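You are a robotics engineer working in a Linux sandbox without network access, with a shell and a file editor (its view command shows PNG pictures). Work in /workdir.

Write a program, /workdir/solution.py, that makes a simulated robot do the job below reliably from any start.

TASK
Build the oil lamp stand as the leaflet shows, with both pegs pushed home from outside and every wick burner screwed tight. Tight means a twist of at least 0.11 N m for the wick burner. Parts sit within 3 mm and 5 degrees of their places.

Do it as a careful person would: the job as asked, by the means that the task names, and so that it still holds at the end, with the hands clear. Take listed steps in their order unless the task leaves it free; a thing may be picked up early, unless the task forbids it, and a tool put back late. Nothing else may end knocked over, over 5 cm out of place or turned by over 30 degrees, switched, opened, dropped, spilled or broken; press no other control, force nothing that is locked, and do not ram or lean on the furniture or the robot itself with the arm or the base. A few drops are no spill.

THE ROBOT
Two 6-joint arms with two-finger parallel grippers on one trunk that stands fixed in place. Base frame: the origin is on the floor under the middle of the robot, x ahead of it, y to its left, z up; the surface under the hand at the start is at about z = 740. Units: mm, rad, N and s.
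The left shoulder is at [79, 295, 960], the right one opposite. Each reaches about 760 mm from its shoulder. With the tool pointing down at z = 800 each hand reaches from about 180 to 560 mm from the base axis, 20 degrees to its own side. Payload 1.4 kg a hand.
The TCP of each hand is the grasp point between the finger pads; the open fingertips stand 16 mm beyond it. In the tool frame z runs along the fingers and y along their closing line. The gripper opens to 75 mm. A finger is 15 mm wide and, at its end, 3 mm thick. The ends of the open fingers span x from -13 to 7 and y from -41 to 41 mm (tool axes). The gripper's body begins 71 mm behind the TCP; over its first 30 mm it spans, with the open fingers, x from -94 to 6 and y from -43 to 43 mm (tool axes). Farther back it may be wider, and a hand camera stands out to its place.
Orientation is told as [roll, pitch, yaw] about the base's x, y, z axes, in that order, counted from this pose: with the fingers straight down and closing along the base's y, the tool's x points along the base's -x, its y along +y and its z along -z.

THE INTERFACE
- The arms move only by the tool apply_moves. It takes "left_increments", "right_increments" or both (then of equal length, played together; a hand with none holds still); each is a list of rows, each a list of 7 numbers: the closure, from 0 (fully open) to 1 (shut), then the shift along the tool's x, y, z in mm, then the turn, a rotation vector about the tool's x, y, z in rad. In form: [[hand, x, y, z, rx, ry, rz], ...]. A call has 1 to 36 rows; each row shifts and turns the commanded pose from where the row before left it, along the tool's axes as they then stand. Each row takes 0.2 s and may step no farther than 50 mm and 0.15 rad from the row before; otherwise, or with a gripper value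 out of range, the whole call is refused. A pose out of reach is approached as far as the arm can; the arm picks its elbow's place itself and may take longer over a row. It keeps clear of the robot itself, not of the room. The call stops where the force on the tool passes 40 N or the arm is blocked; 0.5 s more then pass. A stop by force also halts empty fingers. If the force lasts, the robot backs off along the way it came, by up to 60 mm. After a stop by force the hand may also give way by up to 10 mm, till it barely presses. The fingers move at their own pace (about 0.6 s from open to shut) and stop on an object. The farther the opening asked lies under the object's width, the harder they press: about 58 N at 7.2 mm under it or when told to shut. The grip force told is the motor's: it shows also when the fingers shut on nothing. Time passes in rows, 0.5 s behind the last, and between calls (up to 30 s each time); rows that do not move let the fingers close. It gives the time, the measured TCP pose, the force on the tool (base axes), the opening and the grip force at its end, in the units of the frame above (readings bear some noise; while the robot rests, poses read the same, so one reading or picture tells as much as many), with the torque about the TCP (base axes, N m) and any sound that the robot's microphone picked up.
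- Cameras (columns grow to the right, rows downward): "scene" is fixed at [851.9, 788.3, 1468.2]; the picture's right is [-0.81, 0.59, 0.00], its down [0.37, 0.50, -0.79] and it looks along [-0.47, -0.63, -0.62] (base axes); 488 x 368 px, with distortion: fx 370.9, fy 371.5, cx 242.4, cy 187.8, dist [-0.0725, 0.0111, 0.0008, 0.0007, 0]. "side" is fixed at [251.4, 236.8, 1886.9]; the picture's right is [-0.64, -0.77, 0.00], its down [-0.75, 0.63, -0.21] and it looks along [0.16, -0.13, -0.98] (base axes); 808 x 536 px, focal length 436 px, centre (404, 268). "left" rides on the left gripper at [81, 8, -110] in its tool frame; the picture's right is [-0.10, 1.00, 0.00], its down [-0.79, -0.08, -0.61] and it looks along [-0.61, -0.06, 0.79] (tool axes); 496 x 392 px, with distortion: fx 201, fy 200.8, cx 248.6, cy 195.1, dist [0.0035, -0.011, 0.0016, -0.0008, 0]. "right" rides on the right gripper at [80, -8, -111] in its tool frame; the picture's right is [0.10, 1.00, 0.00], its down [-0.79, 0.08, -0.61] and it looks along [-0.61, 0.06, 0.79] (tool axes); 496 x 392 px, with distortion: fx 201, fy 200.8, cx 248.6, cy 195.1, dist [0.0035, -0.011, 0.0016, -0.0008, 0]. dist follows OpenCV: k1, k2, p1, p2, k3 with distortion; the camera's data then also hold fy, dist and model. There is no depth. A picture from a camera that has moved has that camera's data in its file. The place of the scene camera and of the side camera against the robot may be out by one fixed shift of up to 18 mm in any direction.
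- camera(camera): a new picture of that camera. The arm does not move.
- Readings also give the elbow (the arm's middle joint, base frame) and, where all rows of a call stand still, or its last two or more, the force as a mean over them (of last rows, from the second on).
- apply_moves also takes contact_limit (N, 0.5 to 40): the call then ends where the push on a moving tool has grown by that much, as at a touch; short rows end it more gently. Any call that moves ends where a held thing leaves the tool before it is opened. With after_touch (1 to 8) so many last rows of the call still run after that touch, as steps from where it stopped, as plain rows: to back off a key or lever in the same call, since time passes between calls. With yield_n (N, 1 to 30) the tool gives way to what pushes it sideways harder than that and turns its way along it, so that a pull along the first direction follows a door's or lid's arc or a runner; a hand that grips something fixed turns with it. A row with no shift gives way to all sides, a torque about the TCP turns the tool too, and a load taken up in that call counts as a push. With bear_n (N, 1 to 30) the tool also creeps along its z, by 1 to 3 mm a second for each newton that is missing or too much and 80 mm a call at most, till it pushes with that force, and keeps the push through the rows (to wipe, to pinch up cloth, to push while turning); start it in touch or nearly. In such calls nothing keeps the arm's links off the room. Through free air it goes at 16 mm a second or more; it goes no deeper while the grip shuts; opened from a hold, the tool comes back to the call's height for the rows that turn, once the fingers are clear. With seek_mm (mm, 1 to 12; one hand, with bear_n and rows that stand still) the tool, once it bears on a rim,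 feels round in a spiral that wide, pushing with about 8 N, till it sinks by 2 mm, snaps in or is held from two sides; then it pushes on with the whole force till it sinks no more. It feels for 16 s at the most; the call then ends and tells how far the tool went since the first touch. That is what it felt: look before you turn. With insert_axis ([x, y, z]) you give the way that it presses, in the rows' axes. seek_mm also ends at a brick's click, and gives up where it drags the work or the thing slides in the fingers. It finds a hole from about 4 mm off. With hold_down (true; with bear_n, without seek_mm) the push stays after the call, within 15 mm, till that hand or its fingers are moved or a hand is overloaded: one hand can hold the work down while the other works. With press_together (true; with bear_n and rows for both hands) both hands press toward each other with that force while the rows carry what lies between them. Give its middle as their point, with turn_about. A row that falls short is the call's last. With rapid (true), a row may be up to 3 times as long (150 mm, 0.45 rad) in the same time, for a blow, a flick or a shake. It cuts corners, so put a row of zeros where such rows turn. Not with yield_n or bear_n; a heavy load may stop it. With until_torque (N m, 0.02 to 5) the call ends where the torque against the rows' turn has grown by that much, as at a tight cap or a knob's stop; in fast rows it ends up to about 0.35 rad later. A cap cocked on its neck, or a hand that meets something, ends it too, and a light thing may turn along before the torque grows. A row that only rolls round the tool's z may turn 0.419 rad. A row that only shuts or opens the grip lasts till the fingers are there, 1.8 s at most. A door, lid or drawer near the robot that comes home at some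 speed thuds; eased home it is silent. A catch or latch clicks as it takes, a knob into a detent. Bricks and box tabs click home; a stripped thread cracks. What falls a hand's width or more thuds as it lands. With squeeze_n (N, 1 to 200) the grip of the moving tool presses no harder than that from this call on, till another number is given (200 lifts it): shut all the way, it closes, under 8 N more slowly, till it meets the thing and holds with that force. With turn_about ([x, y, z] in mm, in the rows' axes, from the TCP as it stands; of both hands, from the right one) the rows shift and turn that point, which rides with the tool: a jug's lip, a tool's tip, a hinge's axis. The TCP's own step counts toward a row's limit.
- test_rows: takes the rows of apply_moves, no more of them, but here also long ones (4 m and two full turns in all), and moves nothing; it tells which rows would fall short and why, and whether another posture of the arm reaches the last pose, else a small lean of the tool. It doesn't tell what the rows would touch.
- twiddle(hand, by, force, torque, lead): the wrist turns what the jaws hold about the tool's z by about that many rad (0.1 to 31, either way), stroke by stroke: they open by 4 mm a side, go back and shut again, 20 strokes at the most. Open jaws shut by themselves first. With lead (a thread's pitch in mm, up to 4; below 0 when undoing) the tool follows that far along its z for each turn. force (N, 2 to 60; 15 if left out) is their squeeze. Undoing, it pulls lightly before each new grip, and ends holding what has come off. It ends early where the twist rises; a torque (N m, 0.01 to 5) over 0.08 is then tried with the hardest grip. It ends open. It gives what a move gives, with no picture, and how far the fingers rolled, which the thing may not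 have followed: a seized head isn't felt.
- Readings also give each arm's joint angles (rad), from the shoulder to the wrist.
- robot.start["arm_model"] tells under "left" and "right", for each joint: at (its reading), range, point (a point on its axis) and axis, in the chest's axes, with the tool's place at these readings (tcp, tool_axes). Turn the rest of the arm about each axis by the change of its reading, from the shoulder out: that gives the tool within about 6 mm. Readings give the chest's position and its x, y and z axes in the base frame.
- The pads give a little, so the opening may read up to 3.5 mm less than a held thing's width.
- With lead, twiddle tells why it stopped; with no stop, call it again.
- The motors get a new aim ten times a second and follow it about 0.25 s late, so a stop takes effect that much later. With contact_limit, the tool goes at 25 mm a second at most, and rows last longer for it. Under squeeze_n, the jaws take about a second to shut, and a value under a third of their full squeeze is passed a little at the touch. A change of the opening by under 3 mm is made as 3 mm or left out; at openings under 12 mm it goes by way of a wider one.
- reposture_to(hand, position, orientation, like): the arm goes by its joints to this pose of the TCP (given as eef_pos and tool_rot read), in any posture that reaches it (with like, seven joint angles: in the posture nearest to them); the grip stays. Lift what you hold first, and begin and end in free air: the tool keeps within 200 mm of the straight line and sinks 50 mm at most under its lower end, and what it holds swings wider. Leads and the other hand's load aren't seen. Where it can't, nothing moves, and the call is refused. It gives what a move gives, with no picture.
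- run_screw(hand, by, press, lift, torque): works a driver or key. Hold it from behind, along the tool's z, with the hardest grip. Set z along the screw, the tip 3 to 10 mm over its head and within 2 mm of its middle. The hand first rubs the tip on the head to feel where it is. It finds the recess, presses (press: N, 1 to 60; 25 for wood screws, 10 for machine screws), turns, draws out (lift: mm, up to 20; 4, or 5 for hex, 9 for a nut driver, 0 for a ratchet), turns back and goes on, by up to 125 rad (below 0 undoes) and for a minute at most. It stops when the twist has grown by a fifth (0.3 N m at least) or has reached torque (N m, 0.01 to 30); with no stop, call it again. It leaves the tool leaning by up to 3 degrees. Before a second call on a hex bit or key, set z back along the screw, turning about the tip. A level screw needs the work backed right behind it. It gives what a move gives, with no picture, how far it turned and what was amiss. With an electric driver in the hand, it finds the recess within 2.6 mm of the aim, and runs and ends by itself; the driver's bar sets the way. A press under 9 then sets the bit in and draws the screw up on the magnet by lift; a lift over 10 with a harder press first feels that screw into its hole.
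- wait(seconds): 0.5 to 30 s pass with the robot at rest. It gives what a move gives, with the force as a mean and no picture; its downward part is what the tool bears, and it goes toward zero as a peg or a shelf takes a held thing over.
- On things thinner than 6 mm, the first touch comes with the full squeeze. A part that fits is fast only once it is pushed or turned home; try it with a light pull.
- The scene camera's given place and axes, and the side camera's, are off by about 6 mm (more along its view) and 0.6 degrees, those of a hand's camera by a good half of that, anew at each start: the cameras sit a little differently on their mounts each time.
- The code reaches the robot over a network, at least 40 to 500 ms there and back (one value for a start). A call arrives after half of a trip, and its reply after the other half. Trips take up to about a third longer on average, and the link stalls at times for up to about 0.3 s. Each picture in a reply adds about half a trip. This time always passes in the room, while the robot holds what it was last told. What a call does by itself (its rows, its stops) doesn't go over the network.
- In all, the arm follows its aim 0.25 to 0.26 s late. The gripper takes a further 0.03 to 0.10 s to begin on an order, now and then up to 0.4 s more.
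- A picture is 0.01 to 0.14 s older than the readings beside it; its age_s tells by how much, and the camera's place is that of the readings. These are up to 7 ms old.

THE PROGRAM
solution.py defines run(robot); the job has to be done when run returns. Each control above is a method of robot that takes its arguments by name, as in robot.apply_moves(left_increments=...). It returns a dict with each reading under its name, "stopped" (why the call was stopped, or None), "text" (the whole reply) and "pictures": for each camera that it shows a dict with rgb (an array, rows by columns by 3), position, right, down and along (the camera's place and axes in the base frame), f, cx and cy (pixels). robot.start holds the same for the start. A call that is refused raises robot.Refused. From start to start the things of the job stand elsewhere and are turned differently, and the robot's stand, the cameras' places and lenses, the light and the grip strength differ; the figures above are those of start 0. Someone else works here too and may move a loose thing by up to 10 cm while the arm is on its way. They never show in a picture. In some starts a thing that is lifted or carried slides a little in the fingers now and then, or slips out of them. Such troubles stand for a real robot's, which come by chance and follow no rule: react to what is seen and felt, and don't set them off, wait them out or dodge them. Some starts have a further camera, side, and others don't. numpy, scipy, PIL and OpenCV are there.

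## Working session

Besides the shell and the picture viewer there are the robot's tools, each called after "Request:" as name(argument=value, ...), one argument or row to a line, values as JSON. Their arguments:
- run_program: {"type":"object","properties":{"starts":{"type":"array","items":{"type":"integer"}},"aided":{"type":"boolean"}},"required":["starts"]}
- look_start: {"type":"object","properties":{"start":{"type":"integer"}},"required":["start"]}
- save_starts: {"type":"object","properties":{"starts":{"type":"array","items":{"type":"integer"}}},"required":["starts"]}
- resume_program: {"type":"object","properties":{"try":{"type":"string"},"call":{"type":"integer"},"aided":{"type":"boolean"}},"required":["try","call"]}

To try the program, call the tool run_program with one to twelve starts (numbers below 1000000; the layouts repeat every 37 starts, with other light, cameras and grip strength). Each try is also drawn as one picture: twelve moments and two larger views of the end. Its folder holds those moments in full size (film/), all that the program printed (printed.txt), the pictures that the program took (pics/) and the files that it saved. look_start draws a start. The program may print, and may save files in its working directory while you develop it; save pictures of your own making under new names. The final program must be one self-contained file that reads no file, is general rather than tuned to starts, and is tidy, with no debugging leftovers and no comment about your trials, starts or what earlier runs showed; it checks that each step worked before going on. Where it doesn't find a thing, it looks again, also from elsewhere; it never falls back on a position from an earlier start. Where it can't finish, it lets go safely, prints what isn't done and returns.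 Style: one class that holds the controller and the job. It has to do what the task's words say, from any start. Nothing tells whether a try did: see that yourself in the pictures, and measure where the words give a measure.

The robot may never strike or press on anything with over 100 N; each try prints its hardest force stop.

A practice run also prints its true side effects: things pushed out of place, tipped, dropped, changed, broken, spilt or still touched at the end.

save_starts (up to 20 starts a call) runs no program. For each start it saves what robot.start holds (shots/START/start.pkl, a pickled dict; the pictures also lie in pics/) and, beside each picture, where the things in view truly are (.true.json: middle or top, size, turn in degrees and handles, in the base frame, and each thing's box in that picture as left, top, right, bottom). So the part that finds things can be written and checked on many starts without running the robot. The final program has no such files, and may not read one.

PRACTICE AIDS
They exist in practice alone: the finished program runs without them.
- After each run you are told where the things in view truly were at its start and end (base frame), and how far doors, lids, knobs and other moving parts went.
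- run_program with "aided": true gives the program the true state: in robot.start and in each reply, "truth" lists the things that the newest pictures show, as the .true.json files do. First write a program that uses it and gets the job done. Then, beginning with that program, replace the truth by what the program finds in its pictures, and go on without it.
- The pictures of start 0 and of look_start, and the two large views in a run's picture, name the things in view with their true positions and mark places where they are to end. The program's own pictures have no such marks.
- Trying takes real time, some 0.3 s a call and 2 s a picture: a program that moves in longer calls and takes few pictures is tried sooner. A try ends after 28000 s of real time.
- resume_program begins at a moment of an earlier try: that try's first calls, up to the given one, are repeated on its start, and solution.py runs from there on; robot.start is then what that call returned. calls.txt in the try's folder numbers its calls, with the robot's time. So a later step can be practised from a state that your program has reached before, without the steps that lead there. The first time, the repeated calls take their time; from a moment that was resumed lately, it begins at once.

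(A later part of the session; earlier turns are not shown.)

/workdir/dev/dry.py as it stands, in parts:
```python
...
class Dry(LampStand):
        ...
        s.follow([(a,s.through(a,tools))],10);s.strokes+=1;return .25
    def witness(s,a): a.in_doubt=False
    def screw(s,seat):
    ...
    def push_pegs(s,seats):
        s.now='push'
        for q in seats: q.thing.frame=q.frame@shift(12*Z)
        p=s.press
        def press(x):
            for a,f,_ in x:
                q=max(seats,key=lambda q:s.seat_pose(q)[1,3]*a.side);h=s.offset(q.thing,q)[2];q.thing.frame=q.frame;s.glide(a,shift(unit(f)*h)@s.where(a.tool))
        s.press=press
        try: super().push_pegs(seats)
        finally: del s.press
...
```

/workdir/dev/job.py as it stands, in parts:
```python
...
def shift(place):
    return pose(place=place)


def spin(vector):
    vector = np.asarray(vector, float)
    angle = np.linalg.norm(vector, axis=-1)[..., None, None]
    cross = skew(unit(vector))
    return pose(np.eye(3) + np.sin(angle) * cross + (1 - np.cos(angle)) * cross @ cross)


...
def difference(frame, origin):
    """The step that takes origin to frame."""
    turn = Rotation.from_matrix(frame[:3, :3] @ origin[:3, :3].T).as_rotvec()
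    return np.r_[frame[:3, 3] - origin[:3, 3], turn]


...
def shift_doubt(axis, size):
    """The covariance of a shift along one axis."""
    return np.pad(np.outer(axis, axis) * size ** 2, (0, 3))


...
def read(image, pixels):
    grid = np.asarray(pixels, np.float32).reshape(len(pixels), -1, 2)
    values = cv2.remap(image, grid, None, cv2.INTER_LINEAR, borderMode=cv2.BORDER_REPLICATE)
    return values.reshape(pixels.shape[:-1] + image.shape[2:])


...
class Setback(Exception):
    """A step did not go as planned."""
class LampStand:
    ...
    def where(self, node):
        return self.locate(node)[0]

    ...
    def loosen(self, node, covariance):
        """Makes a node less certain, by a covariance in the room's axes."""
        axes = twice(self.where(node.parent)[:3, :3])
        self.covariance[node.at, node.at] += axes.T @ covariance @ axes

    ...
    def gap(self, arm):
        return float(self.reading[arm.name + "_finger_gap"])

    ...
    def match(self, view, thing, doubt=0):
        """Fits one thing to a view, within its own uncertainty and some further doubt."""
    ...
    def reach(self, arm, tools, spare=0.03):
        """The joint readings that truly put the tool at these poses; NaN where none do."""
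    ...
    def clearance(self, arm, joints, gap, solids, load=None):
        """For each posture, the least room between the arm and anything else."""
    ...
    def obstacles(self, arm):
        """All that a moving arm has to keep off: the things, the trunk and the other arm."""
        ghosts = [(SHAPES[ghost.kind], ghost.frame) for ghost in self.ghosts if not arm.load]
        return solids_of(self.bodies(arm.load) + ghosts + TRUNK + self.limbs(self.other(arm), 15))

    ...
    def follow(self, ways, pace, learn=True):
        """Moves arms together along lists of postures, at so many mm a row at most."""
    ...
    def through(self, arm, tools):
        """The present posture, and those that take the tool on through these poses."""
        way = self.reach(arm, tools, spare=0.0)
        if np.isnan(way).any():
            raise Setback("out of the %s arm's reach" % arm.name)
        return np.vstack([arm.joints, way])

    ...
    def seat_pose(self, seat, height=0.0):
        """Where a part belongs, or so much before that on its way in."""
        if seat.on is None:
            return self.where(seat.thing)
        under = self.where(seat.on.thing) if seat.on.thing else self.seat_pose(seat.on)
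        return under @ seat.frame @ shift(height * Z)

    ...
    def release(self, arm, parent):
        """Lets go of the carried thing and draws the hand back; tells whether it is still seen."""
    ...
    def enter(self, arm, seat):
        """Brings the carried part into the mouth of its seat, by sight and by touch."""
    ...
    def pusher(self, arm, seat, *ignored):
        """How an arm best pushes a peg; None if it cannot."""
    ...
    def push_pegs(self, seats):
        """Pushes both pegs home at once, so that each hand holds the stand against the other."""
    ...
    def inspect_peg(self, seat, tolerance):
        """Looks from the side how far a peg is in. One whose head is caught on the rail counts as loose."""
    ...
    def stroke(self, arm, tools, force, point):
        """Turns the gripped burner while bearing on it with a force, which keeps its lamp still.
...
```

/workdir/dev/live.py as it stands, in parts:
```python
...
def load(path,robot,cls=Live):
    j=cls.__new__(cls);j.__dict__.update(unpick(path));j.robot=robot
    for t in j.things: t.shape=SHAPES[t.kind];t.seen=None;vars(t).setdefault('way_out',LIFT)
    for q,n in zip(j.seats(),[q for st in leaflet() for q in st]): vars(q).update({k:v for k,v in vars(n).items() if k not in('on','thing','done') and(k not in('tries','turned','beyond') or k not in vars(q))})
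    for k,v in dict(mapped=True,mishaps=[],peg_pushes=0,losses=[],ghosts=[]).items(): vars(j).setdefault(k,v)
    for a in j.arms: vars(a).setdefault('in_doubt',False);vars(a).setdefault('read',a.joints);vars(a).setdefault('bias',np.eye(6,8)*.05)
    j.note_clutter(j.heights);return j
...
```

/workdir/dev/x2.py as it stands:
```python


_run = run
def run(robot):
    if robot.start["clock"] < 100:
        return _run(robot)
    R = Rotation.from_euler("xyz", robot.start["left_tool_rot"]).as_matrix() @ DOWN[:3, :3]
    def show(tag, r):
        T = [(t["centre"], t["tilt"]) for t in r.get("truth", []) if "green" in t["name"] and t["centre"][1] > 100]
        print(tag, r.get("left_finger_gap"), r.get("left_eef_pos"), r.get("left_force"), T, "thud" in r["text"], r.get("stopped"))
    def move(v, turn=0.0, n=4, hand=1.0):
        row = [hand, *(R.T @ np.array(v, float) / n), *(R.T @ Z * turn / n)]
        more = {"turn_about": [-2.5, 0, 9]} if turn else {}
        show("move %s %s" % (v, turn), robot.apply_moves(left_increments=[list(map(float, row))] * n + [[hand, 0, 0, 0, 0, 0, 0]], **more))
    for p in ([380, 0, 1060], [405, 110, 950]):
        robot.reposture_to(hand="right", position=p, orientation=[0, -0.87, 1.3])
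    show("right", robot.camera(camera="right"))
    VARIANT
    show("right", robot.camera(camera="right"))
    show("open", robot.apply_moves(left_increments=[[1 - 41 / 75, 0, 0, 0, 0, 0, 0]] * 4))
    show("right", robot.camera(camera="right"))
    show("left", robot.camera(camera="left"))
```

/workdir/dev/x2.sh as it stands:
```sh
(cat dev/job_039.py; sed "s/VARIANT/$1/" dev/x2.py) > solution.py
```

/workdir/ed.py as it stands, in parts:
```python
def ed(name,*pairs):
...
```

View /workdir/v/m2.png

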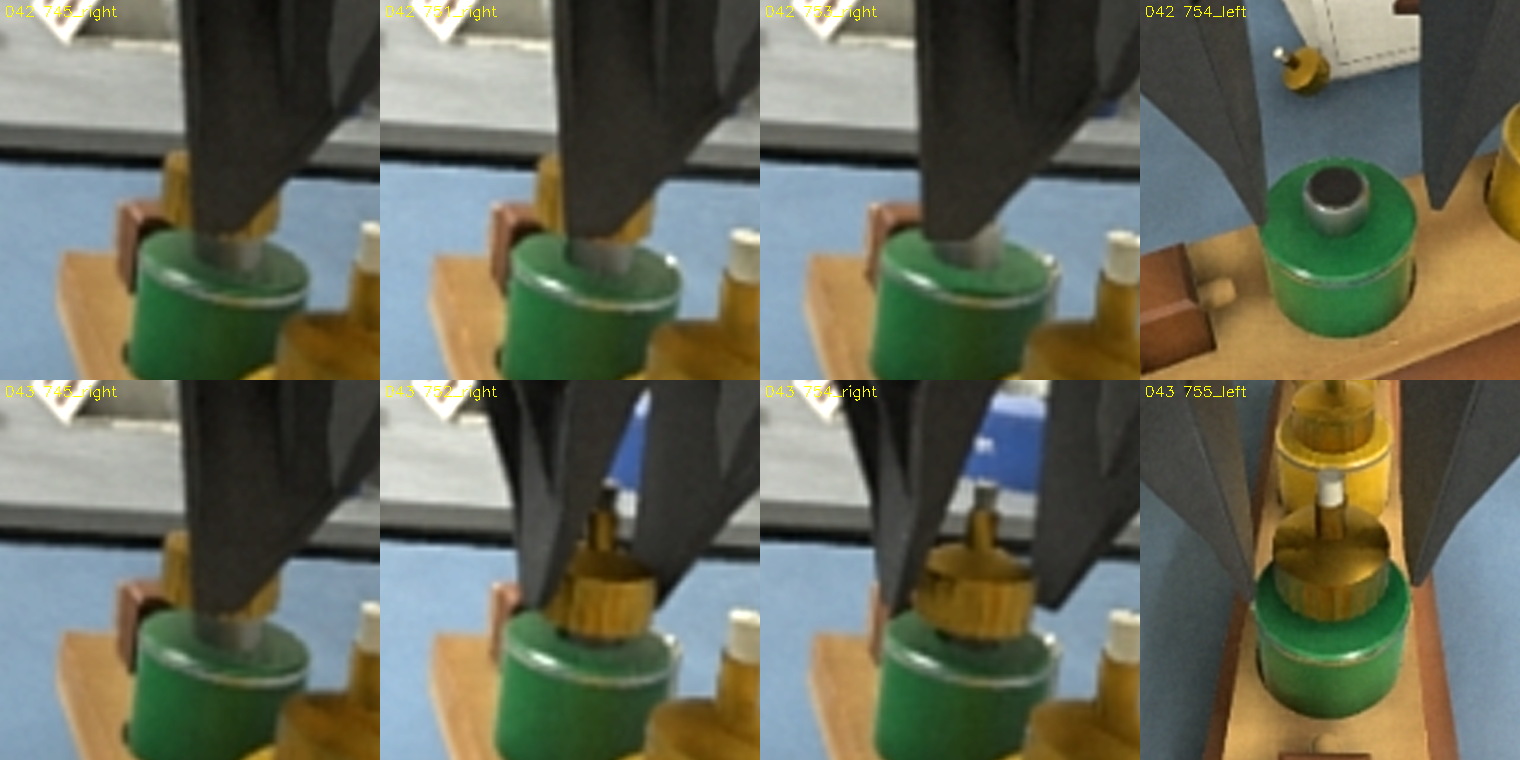

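```bash
cd /workdir; ./py - <<'E'
import sys,glob,json,os,numpy as np,cv2
run='039_start92345';p=np.array([447,-108,846.]);rows=[]
for f in glob.glob(f'runs/{run}/pics/*.json'):
    b=os.path.basename(f);c=int(b.split('_')[0])
    if not('left' in b or 'right' in b) or c<200: continue
    d=json.load(open(f));v=p-np.array(d['position']);z=v@d['along']
    u=np.array([v@d['right'],v@d['down']])/z*d['f']+[d['cx'],d['cy']]
    if 40<z<260 and 30<u[0]<466 and 20<u[1]<250 and abs(v[1])/np.linalg.norm(v)<.6: rows.append((c,f,u,z))
rows.sort();print([r[0] for r in rows])
rows=[rows[i] for i in np.unique(np.linspace(0,len(rows)-1,24).astype(int))]
T=[]
for c,f,u,z in rows:
    im=cv2.imread(f[:-5]+'.png');s=260/(201*80/z);M=np.array([[-s,0,130+s*u[0]],[0,-s,130+s*u[1]]])
    t=cv2.convertScaleAbs(cv2.warpAffine(im,M,(260,260),flags=cv2.INTER_CUBIC),alpha=1.4);cv2.putText(t,f'{c} {z:.0f}',(4,16),0,.5,(0,255,255));T.append(t)
while len(T)%6: T.append(T[0]*0)
cv2.imwrite('v/pk.png',np.vstack([np.hstack(T[i:i+6]) for i in range(0,len(T),6)]))
E
sed -n 285,302p dev/job.py; sed -n 478,500p dev/job.py; grep -n "def clearance" -A14 dev/job.py;  grep -n "def obstacles" -A10 dev/job.py; grep -n "def balls" -A16 dev/job.py
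```

```text
[304, 350, 356, 362, 368, 374, 594, 599, 601, 603, 608, 610, 612, 622, 628, 635, 643, 650, 657, 665, 674, 684, 694, 700, 773, 847, 849, 858, 868, 876, 883, 892, 902, 911, 920, 929, 938, 948, 966, 1055, 1165, 1175, 1211]
LAMP = drum(22, 0, 41.5, bevel=3), drum(9, 41.5, 52, foot=False)
SHAPES = {
    "base": shape("walnut", block(420, 100, 0, 30),
                  *(slot(x * X + 30 * Z, 24.8, 36.6) for x in (-POST_AT, POST_AT))),
    "rail": shape("beech", block(404, 56, 0, 18), ring(18 * Z, 7.2, Z, RIM),
                  *(slot(x * X + 18 * Z, 20.8, 22.8) for x in (-POST_AT, POST_AT)),
                  *(ring(x * X + 18 * Z, 22.8, Z, RIM) for x in LAMPS_AT)),
    "post": shape("walnut", block(24, 36, 0, 70), block(20, 22, 70, 112, foot=False),
                  *(ring(10 * out + 96.3 * Z, 4.2, out, RIM) for out in (X, -X))),
    "peg": shape("beech", drum(4, 0, 30), block(16, 16, 30, 52)),
    "green": shape("green", *LAMP),
    "yellow": shape("yellow", *LAMP),
    "burner": shape("yellow", drum(15, 0, 13.6, slope=0.3), drum(3.2, 20, 35, foot=False)),
    "chimney": shape("glass", drum(19, 0, 62.3, waist=1.3)),
    "finial": shape("warm", drum(7, 0, 128), crescent()),
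}

ROUND = ("green", "yellow", "burner", "chimney")
    """The seats of the parts, step by step.

    A seat is a frame on an earlier seat. A part that comes along the seat's z enters it
    at the height "rim", and the hand that brings it leaves it at the height "short".
    A seat yields to a touch by "give", and leaves its part so much "play" sideways.
    """
    def seat(kind, on, frame, rim, short=0.0, give=0.0, play=0.4):
        return Record(kind=kind, on=on, frame=frame, rim=rim, short=short, give=give, play=play,
                      thing=None, done=False, tries=0, turned=0.0, beyond=0.0)

    base = seat("base", None, np.eye(4), 0)
    posts = [seat("post", base, shift([end * POST_AT, 0, 8]), 22) for end in (-1, 1)]
    rail = seat("rail", base, shift(78 * Z), 42)
    pegs = [seat("peg", post, shift([-20 * end, 0, 96.3]) @ spin(end * np.pi / 2 * Y), 30, 12, 8)
            for end, post in zip((-1, 1), posts)]
    lamps = [seat(colour, rail, shift([x, 0, 6]), 12) for x, colour in LAMPS_AT.items()]
    return [[base], posts, [rail], pegs, lamps,
            [seat("burner", lamp, shift(42.3 * Z), 9.7, 6.2) for lamp in lamps],
            [seat("chimney", lamp, shift(42 * Z), 14, play=2) for lamp in lamps],
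            [seat("finial", rail, shift(6 * Z), 12)]]


# ---------------------------------------------------------------- pictures
1292:    def clearance(self, arm, joints, gap, solids, load=None):
1293-        """For each posture, the least room between the arm and anything else."""
1294-        centres, radii = self.balls(arm, joints, gap, load)
1295-        points, hand = centres.reshape(-1, 3), hand_balls(gap)
1296-        room = np.minimum(distance(points, solids), points[:, 2] - TABLE + 2)
1297-        room = np.minimum(room, sample(self.clutter, points))
1298-        as_read = apply(forward(arm.side, joints), hand[:, :3])  # by this the robot guards itself
1299-        guard = distance(as_read.reshape(-1, 3), solids_of(TRUNK)).reshape(as_read.shape[:-1])
1300-        return np.minimum((room.reshape(centres.shape[:-1]) - radii).min(-1),
1301-                          (guard - hand[:, 3]).min(-1))
1302-
1303-    def limbs(self, arm, margin):
1304-        """An arm as a few coarse bodies."""
1305-        centres, radii = self.balls(arm, arm.joints, self.gap(arm))
1306-        fingers = apply(self.where(arm.tool), np.array([[-20, 0, -35]]))[0]
1310:    def obstacles(self, arm):
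1311-        """All that a moving arm has to keep off: the things, the trunk and the other arm."""
1312-        ghosts = [(SHAPES[ghost.kind], ghost.frame) for ghost in self.ghosts if not arm.load]
1313-        return solids_of(self.bodies(arm.load) + ghosts + TRUNK + self.limbs(self.other(arm), 15))
1314-
1315-    def route(self, arm, goal, gap):
1316-        """Postures that lead the arm to a goal, clear of everything."""
1317-        solids, ends = self.obstacles(arm), np.array([arm.joints, goal])
1318-        tools = self.frames(arm, ends)[1]
1319-        inward = unit((shoulder(arm.side) - tools[:, :3, 3]) * [1, 1, 0])
1320-        moves = [shift(up * Z + back * inward) @ tools
1278:    def balls(self, arm, joints, gap, load=None):
1279-        """Centres and radii of balls that cover the arm, and what it carries."""
1280-        frames, tool = self.frames(arm, joints)
1281-        hand = [hand_balls(gap)]
1282-        if load:
1283-            hand.append(np.pad(apply(load.frame, load.shape.skin), ((0, 0), (0, 1))))
1284-        groups = [(tool, np.concatenate(hand))]
1285-        groups += [(frames[..., index, :, :], rows) for index, rows in LINK_BALLS.items()]
1286-        return (np.concatenate([apply(frame, rows[:, :3]) for frame, rows in groups], -2),
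1287-                np.concatenate([rows[:, 3] for _, rows in groups]))
1288-
1289-    def bodies(self, *but):
1290-        return [(thing.shape, self.where(thing)) for thing in self.things if thing not in but]
1291-
1292-    def clearance(self, arm, joints, gap, solids, load=None):
1293-        """For each posture, the least room between the arm and anything else."""
1294-        centres, radii = self.balls(arm, joints, gap, load)
```

View /workdir/v/pk.png

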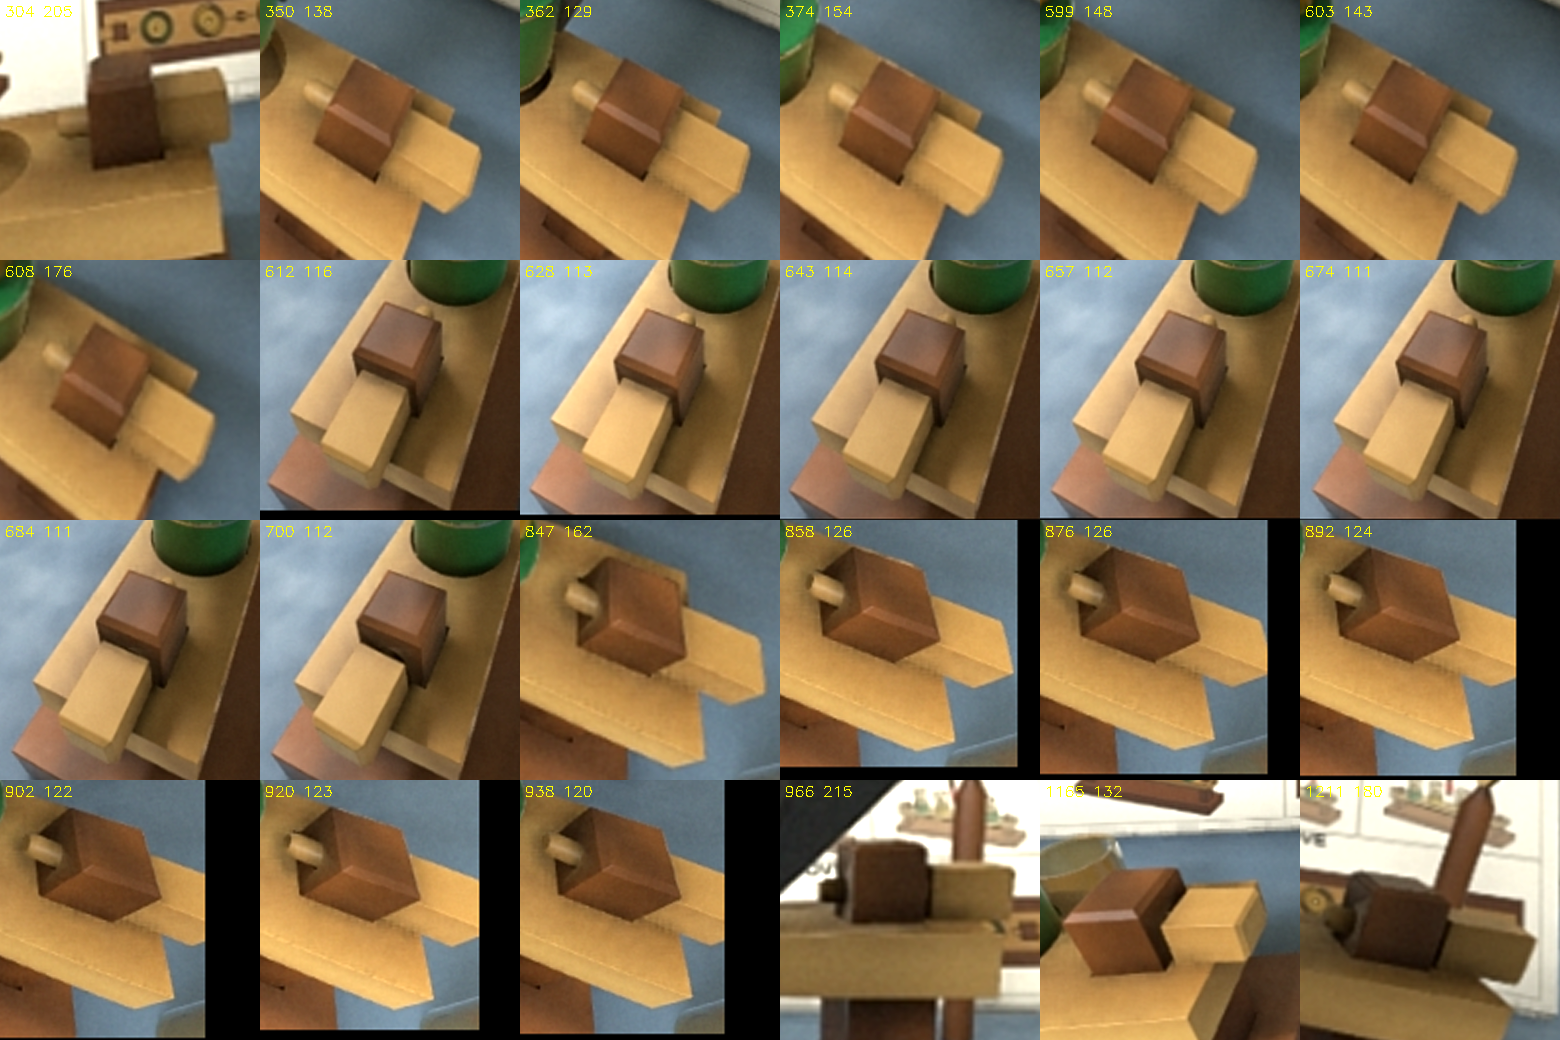

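```bash
cd /workdir; sh dev/x2.sh "move([0,0,0],0.3); move([0,0,0],-0.3); move([0,0,6])"; sed -n 830,872p dev/job.py; grep -n "def unseat" -A14 dev/job.py; grep -n "def lose" -A16 dev/job.py; sed -n 80,120p dev/dry.py; cat ed.py
```

```text
        self.robot, self.reading = robot, robot.start
        self.random = np.random.default_rng(0)
        self.covariance, self.nodes, self.things = np.zeros((0, 0)), [], []
        self.steps, self.mapped, self.upset = leaflet(), False, False
        self.hints, self.losses, self.ghosts, self.mishaps = [], [], [], []
        self.peg_pushes = 0
        self.table_top = 40.0 * (np.abs(CELLS[:, :, 0, :2] - [475, 0]) < [275, 620]).all(-1)
        self.note_clutter(170.0 * (CELLS[:, :, 0, 0] > 200))
        self.arms = [self.new_arm("left", 1), self.new_arm("right", -1)]
        for arm in self.arms:
            self.calibrate_camera(self.view(arm, robot.start["pictures"][arm.name]))

    # ------------------------------------------------------------ estimation

    def new_node(self, covariance, **fields):
        """Adds six unknowns to the filter: a frame on a parent, or one value for each joint."""
        count = len(self.covariance)
        self.covariance = np.pad(self.covariance, (0, 6))
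        self.covariance[count:, count:] = covariance
        self.nodes.append(Record(at=slice(count, count + 6), **fields))
        return self.nodes[-1]

    def new_arm(self, name, side):
        """An arm of unknown errors. These are known to leave the TCP true at its home place."""
        read_pose = self.read_pose(name)
        arm = Record(name=name, side=side, joints=backward(side, aimed([310, 300 * side, 960], 0, 0)),
                     mount=inverse(read_pose) @ camera_pose(self.reading["pictures"][name]),
                     table=np.float32([-0.15, 0.09]), lead=np.array([-STICTION, STICTION]),
                     bias=np.eye(6, 8) * 0.05, closure=0.0, load=None, parked=False, in_doubt=False)
        arm.offset, arm.give, arm.play = (
            self.new_node(np.diag(size ** 2), value=mean)
            for size, mean in ((OFFSETS, np.zeros(6)), (np.abs(GIVE) + 0.003, GIVE), (PLAY, np.zeros(6))))
        arm.foot = self.new_node(spread([20, 20, 8], 0.003), parent=None, frame=shift(shoulder(side)))
        arm.tool = self.new_node(spread(2, 0.012), parent=arm, frame=np.eye(4))
        arm.camera = self.new_node(spread([2.5, 2, 3.5], 0.005), parent=arm.tool, frame=arm.mount)
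        arm.image = self.new_node(spread(0, 0), parent=None, frame=np.eye(4))  # of what it holds
        tool, slopes = self.locate(arm.tool)
        information = np.diag([0.4, 0.4, 0.4, 0, 0, 0])
        self.update(slopes, information, information @ difference(forward(side, arm.joints), tool))
        arm.aim = arm.read = backward(side, read_pose)
        self.note_joints(arm, arm.read)
        return arm

964:    def unseat(self, thing):
965-        if thing.seat:
966-            thing.seat.thing, thing.seat.done, thing.seat = None, False, None
967-
968-    def forget(self, thing):
969-        for node in self.nodes:
970-            if getattr(node, "parent", None) is thing:
971-                self.attach(node, None)
972-        self.unseat(thing)
973-        self.things.remove(thing)
974-        self.nodes.remove(thing)
975-        self.covariance = np.delete(np.delete(self.covariance, thing.at, 0), thing.at, 1)
976-        for index, node in enumerate(self.nodes):
977-            node.at = slice(6 * index, 6 * index + 6)
978-
1159:    def lose(self, thing):
1160-        """Forgets a part. If it was ever well seen, the search for it begins at that place.
1161-
1162-        One that was on the stand leaves a ghost, which the empty hands keep off while it is missing.
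1163-        """
1164-        if len(thing.eyes) > 1:
1165-            self.losses.append(self.where(thing)[:3, 3])
1166-            if thing.parent in self.things:
1167-                self.ghosts.append(Record(kind=thing.kind, frame=self.where(thing)))
1168-        self.forget(thing)
1169-
1170-    def recall(self, view, ghost):
1171-        """Adds a part that was lost on the stand if it shows there after all, perhaps askew."""
1172-        thing = self.new_thing(ghost.kind, ghost.frame, spread(0.1, 0.002))
1173-        self.attach(thing, self.steps[0][0].thing)
1174-        found = self.match(view, thing, ASKEW)
1175-        if not (found and found.good and found.support > 0.66 and self.measure(view, thing, ASKEW)):
            S=solids_of([(SHAPES[k],f) for k,f in T]);P=np.array([[x,y,750.] for x in range(300,460,20) for y in(-420,-380,-340,340,420,380)]);T.append(('burner',shift(P[distance(P,S).argmax()]-10*Z)))
    for k,f in T: j.new_thing(k,f,spread(.1,.001)).trusted=True
    j.note_clutter(h)
    for a in j.arms: a.joints=a.aim=j.reach(a,aimed([300,390*a.side,972],.1*a.side,.1))
    return j
if __name__=='__main__':
  import io,collections
  for r in eval(sys.argv[1]):
    j=make(r);t0=time.time();b=io.StringIO()
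    try:
        with contextlib.redirect_stdout(b): j.build();j.finish()
    except Exception: traceback.print_exc()
    c=collections.Counter(b.getvalue().strip().split('\n'));W={}
    for w in j.worst: k,v=w.rsplit(' ',1);W[k]=min(W.get(k,v),v,key=lambda v:float(v.split('/')[0]))
    print(r,f'{time.time()-t0:.0f}s p{j.npic} m{j.nmove}',' '.join(j.out),'|',[(k[:70],n) for k,n in c.items() if 'built' not in k] or 'ok',W or '',flush=True)
def ed(name,*pairs):
    import glob
    p=glob.glob(f'/workdir/src/{name}*.py')[0];s=open(p).read()
    for a,b in zip(pairs[::2],pairs[1::2]):
        if isinstance(a,tuple): i=s.index(a[0]);k=s.index(a[1],i+1);s=s[:i]+b+s[k:]
        else:
            assert s.count(a)==1,(s.count(a),a);s=s.replace(a,b)
    open(p,'w').write(s)
```

Request:
resume_program(
  try="039_start92345",
  call=680,
  aided=true,
)

```text
start 92345: the program ran to its end; ended at 1522 s after 10 calls; force stops 0; side effects: none; picture: runs/044_start92345/film.png
truly, at the start (base frame, mm): lamp stand base middle [447.0, 84.0, 755.0], turned -90.0 degrees; lamp rail middle [336.0, 25.0, 749.0], turned -91.0 degrees; stand post middle [535.0, 296.0, 796.0], turned 17.0 degrees; locking peg middle [231.0, 83.0, 748.0], turned -69.0 degrees; stand post middle [574.0, -99.0, 796.0], turned -8.0 degrees; locking peg middle [275.0, -63.0, 748.0], turned -83.0 degrees; green oil lamp middle [243.0, 202.0, 766.0], turned -79.0 degrees; glass chimney middle [545.0, 7.0, 771.0], turned -138.0 degrees; yellow oil lamp middle [431.0, 484.0, 766.0], turned 159.0 degrees; glass chimney middle [529.0, 374.0, 771.0], turned 68.0 degrees; yellow oil lamp middle [651.0, -439.0, 766.0], turned -167.0 degrees; glass chimney middle [492.0, -205.0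, 771.0], turned 167.0 degrees; green oil lamp middle [377.0, -404.0, 766.0], turned -117.0 degrees; glass chimney middle [274.0, -388.0, 771.0], turned -74.0 degrees; crescent finial middle [596.0, -178.0, 828.0], turned -11.0 degrees; wick burner middle [345.0, 294.0, 757.0], turned 169.0 degrees
truly, at the end (base frame, mm): lamp stand base middle [447.0, 84.0, 755.0], turned -90.0 degrees; lamp rail middle [447.0, 85.0, 827.0], turned -90.0 degrees; stand post middle [447.0, 263.0, 804.0], turned 90.0 degrees; locking peg middle [447.0, 269.0, 844.0], turned 90.0 degrees; stand post middle [447.0, -93.0, 804.0], turned 90.0 degrees; locking peg middle [447.0, -102.0, 844.0], turned 90.0 degrees; green oil lamp middle [446.0, 210.0, 850.0], turned -46.0 degrees; glass chimney middle [545.0, 7.0, 771.0], turned -138.0 degrees; yellow oil lamp middle [447.0, 131.0, 850.0], turned -56.0 degrees; glass chimney middle [529.0, 374.0, 771.0], turned 68.0 degrees; yellow oil lamp middle [447.0, 36.0, 850.0], turned -116.0 degrees; glass chimney middle [439.0, -196.0, 771.0], turned 166.0 degrees; green oil lamp middle [448.0, -39.0, 850.0], turned 122.0 degrees; glass chimney middle [274.0, -388.0, 771.0], turned -74.0 degrees; crescent finial middle [596.0, -178.0, 828.0], turned -11.0 degrees; wick burner middle [447.0, 131.0, 884.0], turned -75.0 degrees
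right None None None [([449.0, 208.0, 850.0], 0)] False None
move [0, 0, 0] 0.3 28.9 [442.9, 204.4, 893.0] [0.3, 0.2, 7.2] [([449.0, 208.0, 850.0], 1)] False None
move [0, 0, 0] -0.3 28.9 [443.0, 206.7, 892.9] [-0.4, -0.6, 6.2] [([449.0, 209.0, 850.0], 0)] False None
move [0, 0, 6] 0.0 28.9 [443.1, 207.0, 893.2] [-2.0, -0.3, 4.2] [([449.0, 209.0, 850.0], 0)] False None
right None None None [([449.0, 209.0, 850.0], 0)] False None
open 40.9 [443.0, 207.0, 892.8] [-1.0, 0.8, 1.3] [([446.0, 210.0, 850.0], 0)] True None
right None None None [([446.0, 210.0, 850.0], 0)] False None
left None None None [([446.0, 210.0, 850.0], 0)] False None
```

```bash
cd /workdir && sh dev/x2.sh "[move([0,0,0],-0.1,2) for _ in range(5)]; move([0,0,0],0.5); move([0,0,6])"
```

```text
(no output)
```

Request:
resume_program(
  try="039_start92345",
  call=680,
  aided=true,
)

```text
start 92345: the program ran to its end; ended at 1528 s after 14 calls; force stops 0; side effects: none; picture: runs/045_start92345/film.png
truly, at the start (base frame, mm): lamp stand base middle [447.0, 84.0, 755.0], turned -90.0 degrees; lamp rail middle [336.0, 25.0, 749.0], turned -91.0 degrees; stand post middle [535.0, 296.0, 796.0], turned 17.0 degrees; locking peg middle [231.0, 83.0, 748.0], turned -69.0 degrees; stand post middle [574.0, -99.0, 796.0], turned -8.0 degrees; locking peg middle [275.0, -63.0, 748.0], turned -83.0 degrees; green oil lamp middle [243.0, 202.0, 766.0], turned -79.0 degrees; glass chimney middle [545.0, 7.0, 771.0], turned -138.0 degrees; yellow oil lamp middle [431.0, 484.0, 766.0], turned 159.0 degrees; glass chimney middle [529.0, 374.0, 771.0], turned 68.0 degrees; yellow oil lamp middle [651.0, -439.0, 766.0], turned -167.0 degrees; glass chimney middle [492.0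, -205.0, 771.0], turned 167.0 degrees; green oil lamp middle [377.0, -404.0, 766.0], turned -117.0 degrees; glass chimney middle [274.0, -388.0, 771.0], turned -74.0 degrees; crescent finial middle [596.0, -178.0, 828.0], turned -11.0 degrees; wick burner middle [345.0, 294.0, 757.0], turned 169.0 degrees
truly, at the end (base frame, mm): lamp stand base middle [447.0, 84.0, 755.0], turned -90.0 degrees; lamp rail middle [448.0, 85.0, 827.0], turned -90.0 degrees; stand post middle [447.0, 263.0, 804.0], turned 90.0 degrees; locking peg middle [447.0, 269.0, 844.0], turned 90.0 degrees; stand post middle [447.0, -93.0, 804.0], turned 90.0 degrees; locking peg middle [447.0, -102.0, 844.0], turned 90.0 degrees; green oil lamp middle [446.0, 210.0, 850.0], turned -54.0 degrees; glass chimney middle [545.0, 7.0, 771.0], turned -138.0 degrees; yellow oil lamp middle [447.0, 131.0, 850.0], turned -56.0 degrees; glass chimney middle [529.0, 374.0, 771.0], turned 68.0 degrees; yellow oil lamp middle [447.0, 36.0, 850.0], turned -116.0 degrees; glass chimney middle [439.0, -196.0, 771.0], turned 166.0 degrees; green oil lamp middle [448.0, -39.0, 850.0], turned 121.0 degrees; glass chimney middle [274.0, -388.0, 771.0], turned -74.0 degrees; crescent finial middle [596.0, -178.0, 828.0], turned -11.0 degrees; wick burner middle [447.0, 131.0, 884.0], turned -75.0 degrees
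right None None None [([449.0, 208.0, 850.0], 0)] False None
move [0, 0, 0] -0.1 28.9 [443.2, 207.7, 893.0] [-0.4, 0.0, 6.4] [([449.0, 209.0, 850.0], 0)] False None
move [0, 0, 0] -0.1 28.9 [443.2, 208.4, 889.3] [-1.2, -0.5, 3.4] [([447.0, 210.0, 850.0], 1)] False None
move [0, 0, 0] -0.1 28.9 [443.6, 208.6, 889.2] [-0.6, -0.4, 4.5] [([447.0, 210.0, 850.0], 1)] False None
move [0, 0, 0] -0.1 28.9 [443.9, 209.1, 888.9] [-2.1, 0.0, 3.6] [([447.0, 210.0, 850.0], 1)] False None
move [0, 0, 0] -0.1 28.9 [443.9, 209.3, 888.7] [-3.1, 0.9, 2.2] [([447.0, 210.0, 850.0], 0)] False None
move [0, 0, 0] 0.5 28.9 [442.7, 208.2, 889.1] [0.2, -0.2, 5.5] [([446.0, 210.0, 851.0], 1)] False None
move [0, 0, 6] 0.0 28.9 [442.8, 208.4, 889.4] [-0.4, 0.0, 3.0] [([446.0, 210.0, 851.0], 1)] False None
right None None None [([446.0, 210.0, 851.0], 1)] False None
open 40.9 [442.7, 208.3, 889.4] [-0.7, -0.4, 0.0] [([446.0, 210.0, 850.0], 0)] False None
right None None None [([446.0, 210.0, 850.0], 0)] False None
left None None None [([446.0, 210.0, 850.0], 0)] False None
```

```bash
cd /workdir && cp dev/job_039.py solution.py && grep -l "def insert" src/*; grep -l "def advance" src/*; grep -l "self.peg_pushes = 0" src/*; grep -l "def inspect_peg" src/*; cat build.sh
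```

```text
src/f_job.py
src/f_job.py
src/c_est.py
src/f_job.py
#!/bin/sh
cd /workdir; cat src/[a-z]_*.py > dev/job.py
```

```bash
cd /workdir && ./py - <<'E'
from ed import ed
ed('c_est',"        self.peg_pushes = 0\n","        self.peg_pushes, self.rocked = 0, False\n")
ed('f_job',
"""    def insert(self, arm, seat):
""",
'''    def start_thread(self, arm):
        """Turns the carried burner on and back under a light push. If it is caught on the neck's rim, it drops on."""
        centre, solids = self.where(arm.load)[:3, 3], self.obstacles(arm)
        for angle in (0.5, 0.3):
            headings = np.interp(np.arange(14), [0, 5, 7, 13], [0, -angle, -angle, 0.06])
            tools = shift(centre) @ spin(headings[:, None] * Z) @ shift(-centre) @ self.where(arm.tool)
            joints = self.reach(arm, tools, spare=0.0)
            if np.isfinite(joints).all():
                rooms = self.clearance(arm, joints, self.gap(arm), solids)
                if rooms.min() > min(rooms[0] - 0.5, 1):
                    self.stroke(arm, tools, -7 * Z, centre)
                    return

    def insert(self, arm, seat):
''',
"""        self.enter(arm, seat)
        self.release(arm, seat.on.thing)
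""",
"""        self.enter(arm, seat)
        if seat.kind == "burner":
            self.start_thread(arm)
        self.release(arm, seat.on.thing)
""",
"""    def screwing_grip(self, burner):
""",
'''    def review_pegs(self):
        """Looks at the pegs again, since the stand rocks as burners are tightened, and that may work them out."""
        seats = sorted((seat for seat in self.seats() if seat.kind == "peg"),
                       key=lambda seat: -self.seat_pose(seat)[1, 3])
        pushable = all(self.pusher(arm, seat) for arm, seat in zip(self.arms, seats))
        for seat in seats:
            self.loosen(seat.thing, shift_doubt(self.seat_pose(seat)[:3, 2], 3))
            self.inspect_peg(seat, 1.5 if pushable else 3.5)
        self.rocked = False
        if not all(seat.done for seat in seats):
            raise Setback("a peg has worked its way out")

    def screwing_grip(self, burner):
''',
"""        arm, grip, high, low = self.screwing_grip(burner)
""",
"""        arm, grip, high, low = self.screwing_grip(burner)
        self.rocked = True
""",
"""        elif not free:
            self.push_pegs(step)
""",
"""        elif self.rocked and step[0].kind == "chimney":
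            self.review_pegs()
        elif not free:
            self.push_pegs(step)
""")
E
./build.sh; awk 'length>120' dev/job.py; grep -n "^class Record" -A8 dev/job.py
./py - <<'E'
s=open('dev/dry.py').read()
if 'start_thread' not in s:
    s=s.replace("    def witness(s,a)","""    def start_thread(s,a):
        st=s.stroke;got=[]
        s.stroke=lambda a,tools,f,p:(got.append(np.abs(difference(tools[6],tools[0])[5])),s.follow([(a,s.through(a,tools))],10))
        try: super().start_thread(a)
        finally: del s.stroke
        s.out.append(f't{got[0]*10:.0f}' if got else 'T-NONE')
    def review_pegs(s):
        s.now='review';q=s.steps[3][0];q.thing.frame=q.frame@shift(2.5*Z);s.out.append('RV');super().review_pegs();s.out.append('NO-REPUSH')
    def witness(s,a)""")
    s=s.replace("for q in seats: q.thing.frame=q.frame@shift(12*Z)\n","for q in seats: q.thing.frame=q.frame@shift((2.5 if s.peg_pushes else 12)*Z)\n        s.out.append('PUSH')\n")
    open('dev/dry.py','w').write(s)
E
nproc; (./py dev/dry.py "[26,36,22,7,30,0,1,2,3,4,5,6]" > v/d1.txt 2>&1 &) ; (./py dev/dry.py "[8,9,10,11,12,13,14,15,16,17,18,19]" > v/d2.txt 2>&1 &); (./py dev/dry.py "[20,21,23,24,25,27,28,29,31,32,33,34,35]" > v/d3.txt 2>&1 &) ; sleep 240; cat v/d[123].txt | cut -c1-420
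```

```text
23:class Record:
24-    """A bundle of named values."""
25-
26-    def __init__(self, **fields):
27-        vars(self).update(fields)
28-
29-
30-# ---------------------------------------------------------------- rigid motion
31-
2
26 101s p284 m400 yeR* poL fiR* poR peL peR* peR PUSH yeL yeR grR grL buL t5 s11 buR t5 s11 buL t5 s12 buR t5 s12 RV PUSH chL chL chR chR fiR | [('Setback: a peg has worked its way out', 1)] {'fit_rail>approach>settle>glide:rail': '-8.2/105', 'fit_rail>let_rail_go>back_off>glide:rail': '-8.1/126'}
36 65s p265 m368 grR* poR poL peR peL PUSH grR grL yeL yeR buR t5 s10 buR t5 s10 buL t5 s11 buR t5 s11 RV PUSH chR chL chL chR fiR | [('Setback: a peg has worked its way out', 1)] 
8 110s p278 m383 poR poL peL* peL chR* fiR* peR PUSH yeL grR grL yeR buR t5 s10 buR t5 s10 buR t5 s10 buL t5 s10 RV PUSH chL chR chL chL fiR | [('Setback: a peg has worked its way out', 1)] 
9 63s p254 m359 poR poL peR peL PUSH grR yeL yeR grL buL t5 s10 buR t5 s10 buL t5 s10 buR t5 s10 RV PUSH chL chL chR chR fiL | [('Setback: a peg has worked its way out', 1)] 
20 64s p254 m357 poL poR peL peR PUSH yeL grL grR yeR buL t5 s10 buL t5 s10 buR t5 s10 buR t5 s10 RV PUSH chR chL chL chL fiR | [('Setback: a peg has worked its way out', 1)] 
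21 67s p254 m358 poL poL peR peL PUSH grL grR yeR yeL buL t5 s10 buL t5 s10 buL t5 s10 buR t5 s10 RV PUSH chL chL chL chL fiR | [('Setback: a peg has worked its way out', 1)] 
23 61s p255 m360 poL poR peR peL PUSH grL grR yeR yeL buL t5 s10 buL t5 s10 buR t5 s10 buR t5 s11 RV PUSH chL chR chR chL fiR | [('Setback: a peg has worked its way out', 1)] 
```

```bash
cd /workdir; sleep 570; cat v/d[123].txt | wc -l
```

```text
32
```

```bash
cd /workdir && while pgrep -f dev/dry.py >/dev/null; do sleep 5; done; cat v/d[123].txt | ./py -c "
import sys,re
for l in sys.stdin:
    a,b=l.split('|',1);w=a.split()
    print(w[0],' '.join(x for x in w[4:] if re.match(r't\d|T-|RV|PUSH|NO-',x)),'| last',w[-1],b.replace(\"[('Setback: a peg has worked its way out', 1)]\",'').strip()[:200])
"
```

```text
26 PUSH t5 t5 t5 t5 RV PUSH | last fiR {'fit_rail>approach>settle>glide:rail': '-8.2/105', 'fit_rail>let_rail_go>back_off>glide:rail': '-8.1/126'}
36 PUSH t5 t5 t5 t5 RV PUSH | last fiR 
22 PUSH t5 t5 t5 t5 RV PUSH | last fiR 
7 PUSH t5 t5 t5 t5 RV PUSH | last fiR 
30 PUSH t5 t5 t5 t5 RV PUSH | last fiR 
0 PUSH t5 t5 t5 t5 RV PUSH | last fiR 
1 PUSH t5 t5 t5 t5 RV PUSH | last fiR 
2 PUSH t5 t5 t5 t5 RV PUSH | last fiR 
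3 PUSH t5 t5 t5 t5 RV PUSH | last fiR 
4 PUSH t5 t5 t5 t5 RV PUSH | last fiR 
5 PUSH t5 t5 t5 t5 RV PUSH | last fiR 
6 PUSH t5 t5 t5 t5 RV PUSH | last fiR 
8 PUSH t5 t5 t5 t5 RV PUSH | last fiR 
9 PUSH t5 t5 t5 t5 RV PUSH | last fiL 
10 PUSH t5 t5 t5 t5 RV PUSH | last fiR 
11 PUSH t5 t5 t5 t5 RV PUSH | last fiR 
12 PUSH t5 t5 t5 t5 RV PUSH | last fiR 
13 PUSH t5 t5 t5 t5 RV PUSH | last fiR 
14 PUSH t5 t5 t5 t5 RV PUSH | last fiR 
15 PUSH t5 t5 t5 t5 RV PUSH | last fiR {'pick>approach>glide:green': '0.0/503'}
16 PUSH t5 t5 t5 t5 RV PUSH | last fiL 
17 PUSH t5 t5 t5 t5 RV PUSH | last fiR 
18 PUSH t5 t5 t5 t5 RV PUSH | last fiR 
19 PUSH t5 t5 t5 t5 RV PUSH | last fiR 
20 PUSH t5 t5 t5 t5 RV PUSH | last fiR 
21 PUSH t5 t5 t5 t5 RV PUSH | last fiR 
23 PUSH t5 t5 t5 t5 RV PUSH | last fiR 
24 PUSH t5 t5 t5 t5 RV PUSH | last fiR 
25 PUSH t5 t5 t5 t5 RV PUSH | last fiR 
27 PUSH t5 t5 t5 t3 RV PUSH | last fiR 
28 PUSH t5 t5 t5 t5 RV PUSH | last fiR 
29 PUSH t5 t5 t5 t5 RV PUSH | last fiR 
31 PUSH t5 t5 t5 t5 RV PUSH | last fiR 
32 PUSH t5 t5 t5 t5 RV PUSH | last fiR 
33 PUSH t5 t5 t5 t5 RV PUSH | last fiL 
34 PUSH t5 t5 t5 t5 RV PUSH | last fiR 
35 PUSH t5 t5 t5 t5 RV PUSH | last fiR 
```

```bash
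cd /workdir; pgrep -af dry.py; cmp solution.py dev/job_039.py && echo "solution = 039"; diff dev/job_039.py dev/job.py; ls runs | tail -5
```

```text
solution = 039
835c835
<         self.peg_pushes = 0
---
>         self.peg_pushes, self.rocked = 0, False
2017a2018,2030
>     def start_thread(self, arm):
>         """Turns the carried burner on and back under a light push. If it is caught on the neck's rim, it drops on."""
>         centre, solids = self.where(arm.load)[:3, 3], self.obstacles(arm)
>         for angle in (0.5, 0.3):
>             headings = np.interp(np.arange(14), [0, 5, 7, 13], [0, -angle, -angle, 0.06])
>             tools = shift(centre) @ spin(headings[:, None] * Z) @ shift(-centre) @ self.where(arm.tool)
>             joints = self.reach(arm, tools, spare=0.0)
>             if np.isfinite(joints).all():
>                 rooms = self.clearance(arm, joints, self.gap(arm), solids)
>                 if rooms.min() > min(rooms[0] - 0.5, 1):
>                     self.stroke(arm, tools, -7 * Z, centre)
>                     return
> 
2028a2042,2043
>         if seat.kind == "burner":
>             self.start_thread(arm)
2265a2281,2292
>     def review_pegs(self):
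>         """Looks at the pegs again, since the stand rocks as burners are tightened, and that may work them out."""
>         seats = sorted((seat for seat in self.seats() if seat.kind == "peg"),
>                        key=lambda seat: -self.seat_pose(seat)[1, 3])
>         pushable = all(self.pusher(arm, seat) for arm, seat in zip(self.arms, seats))
>         for seat in seats:
>             self.loosen(seat.thing, shift_doubt(self.seat_pose(seat)[:3, 2], 3))
>             self.inspect_peg(seat, 1.5 if pushable else 3.5)
>         self.rocked = False
>         if not all(seat.done for seat in seats):
>             raise Setback("a peg has worked its way out")
> 
2301a2329
>         self.rocked = True
2359a2388,2389
>         elif self.rocked and step[0].kind == "chimney":
>             self.review_pegs()
041_start92345
042_start92345
043_start92345
044_start92345
045_start92345
```

```bash
cd /workdir && cp dev/job.py solution.py && cp dev/job.py dev/job_046.py && python3 -c "
for s in [500011,510034,520020,530024,540022,550001,560033,570034,580028,590029,600023,610029]: print(s,s%37,end='; ')"
```

```text
500011 30; 510034 26; 520020 22; 530024 36; 540022 7; 550001 33; 560033 1; 570034 12; 580028 16; 590029 27; 600023 31; 610029 10; 
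```

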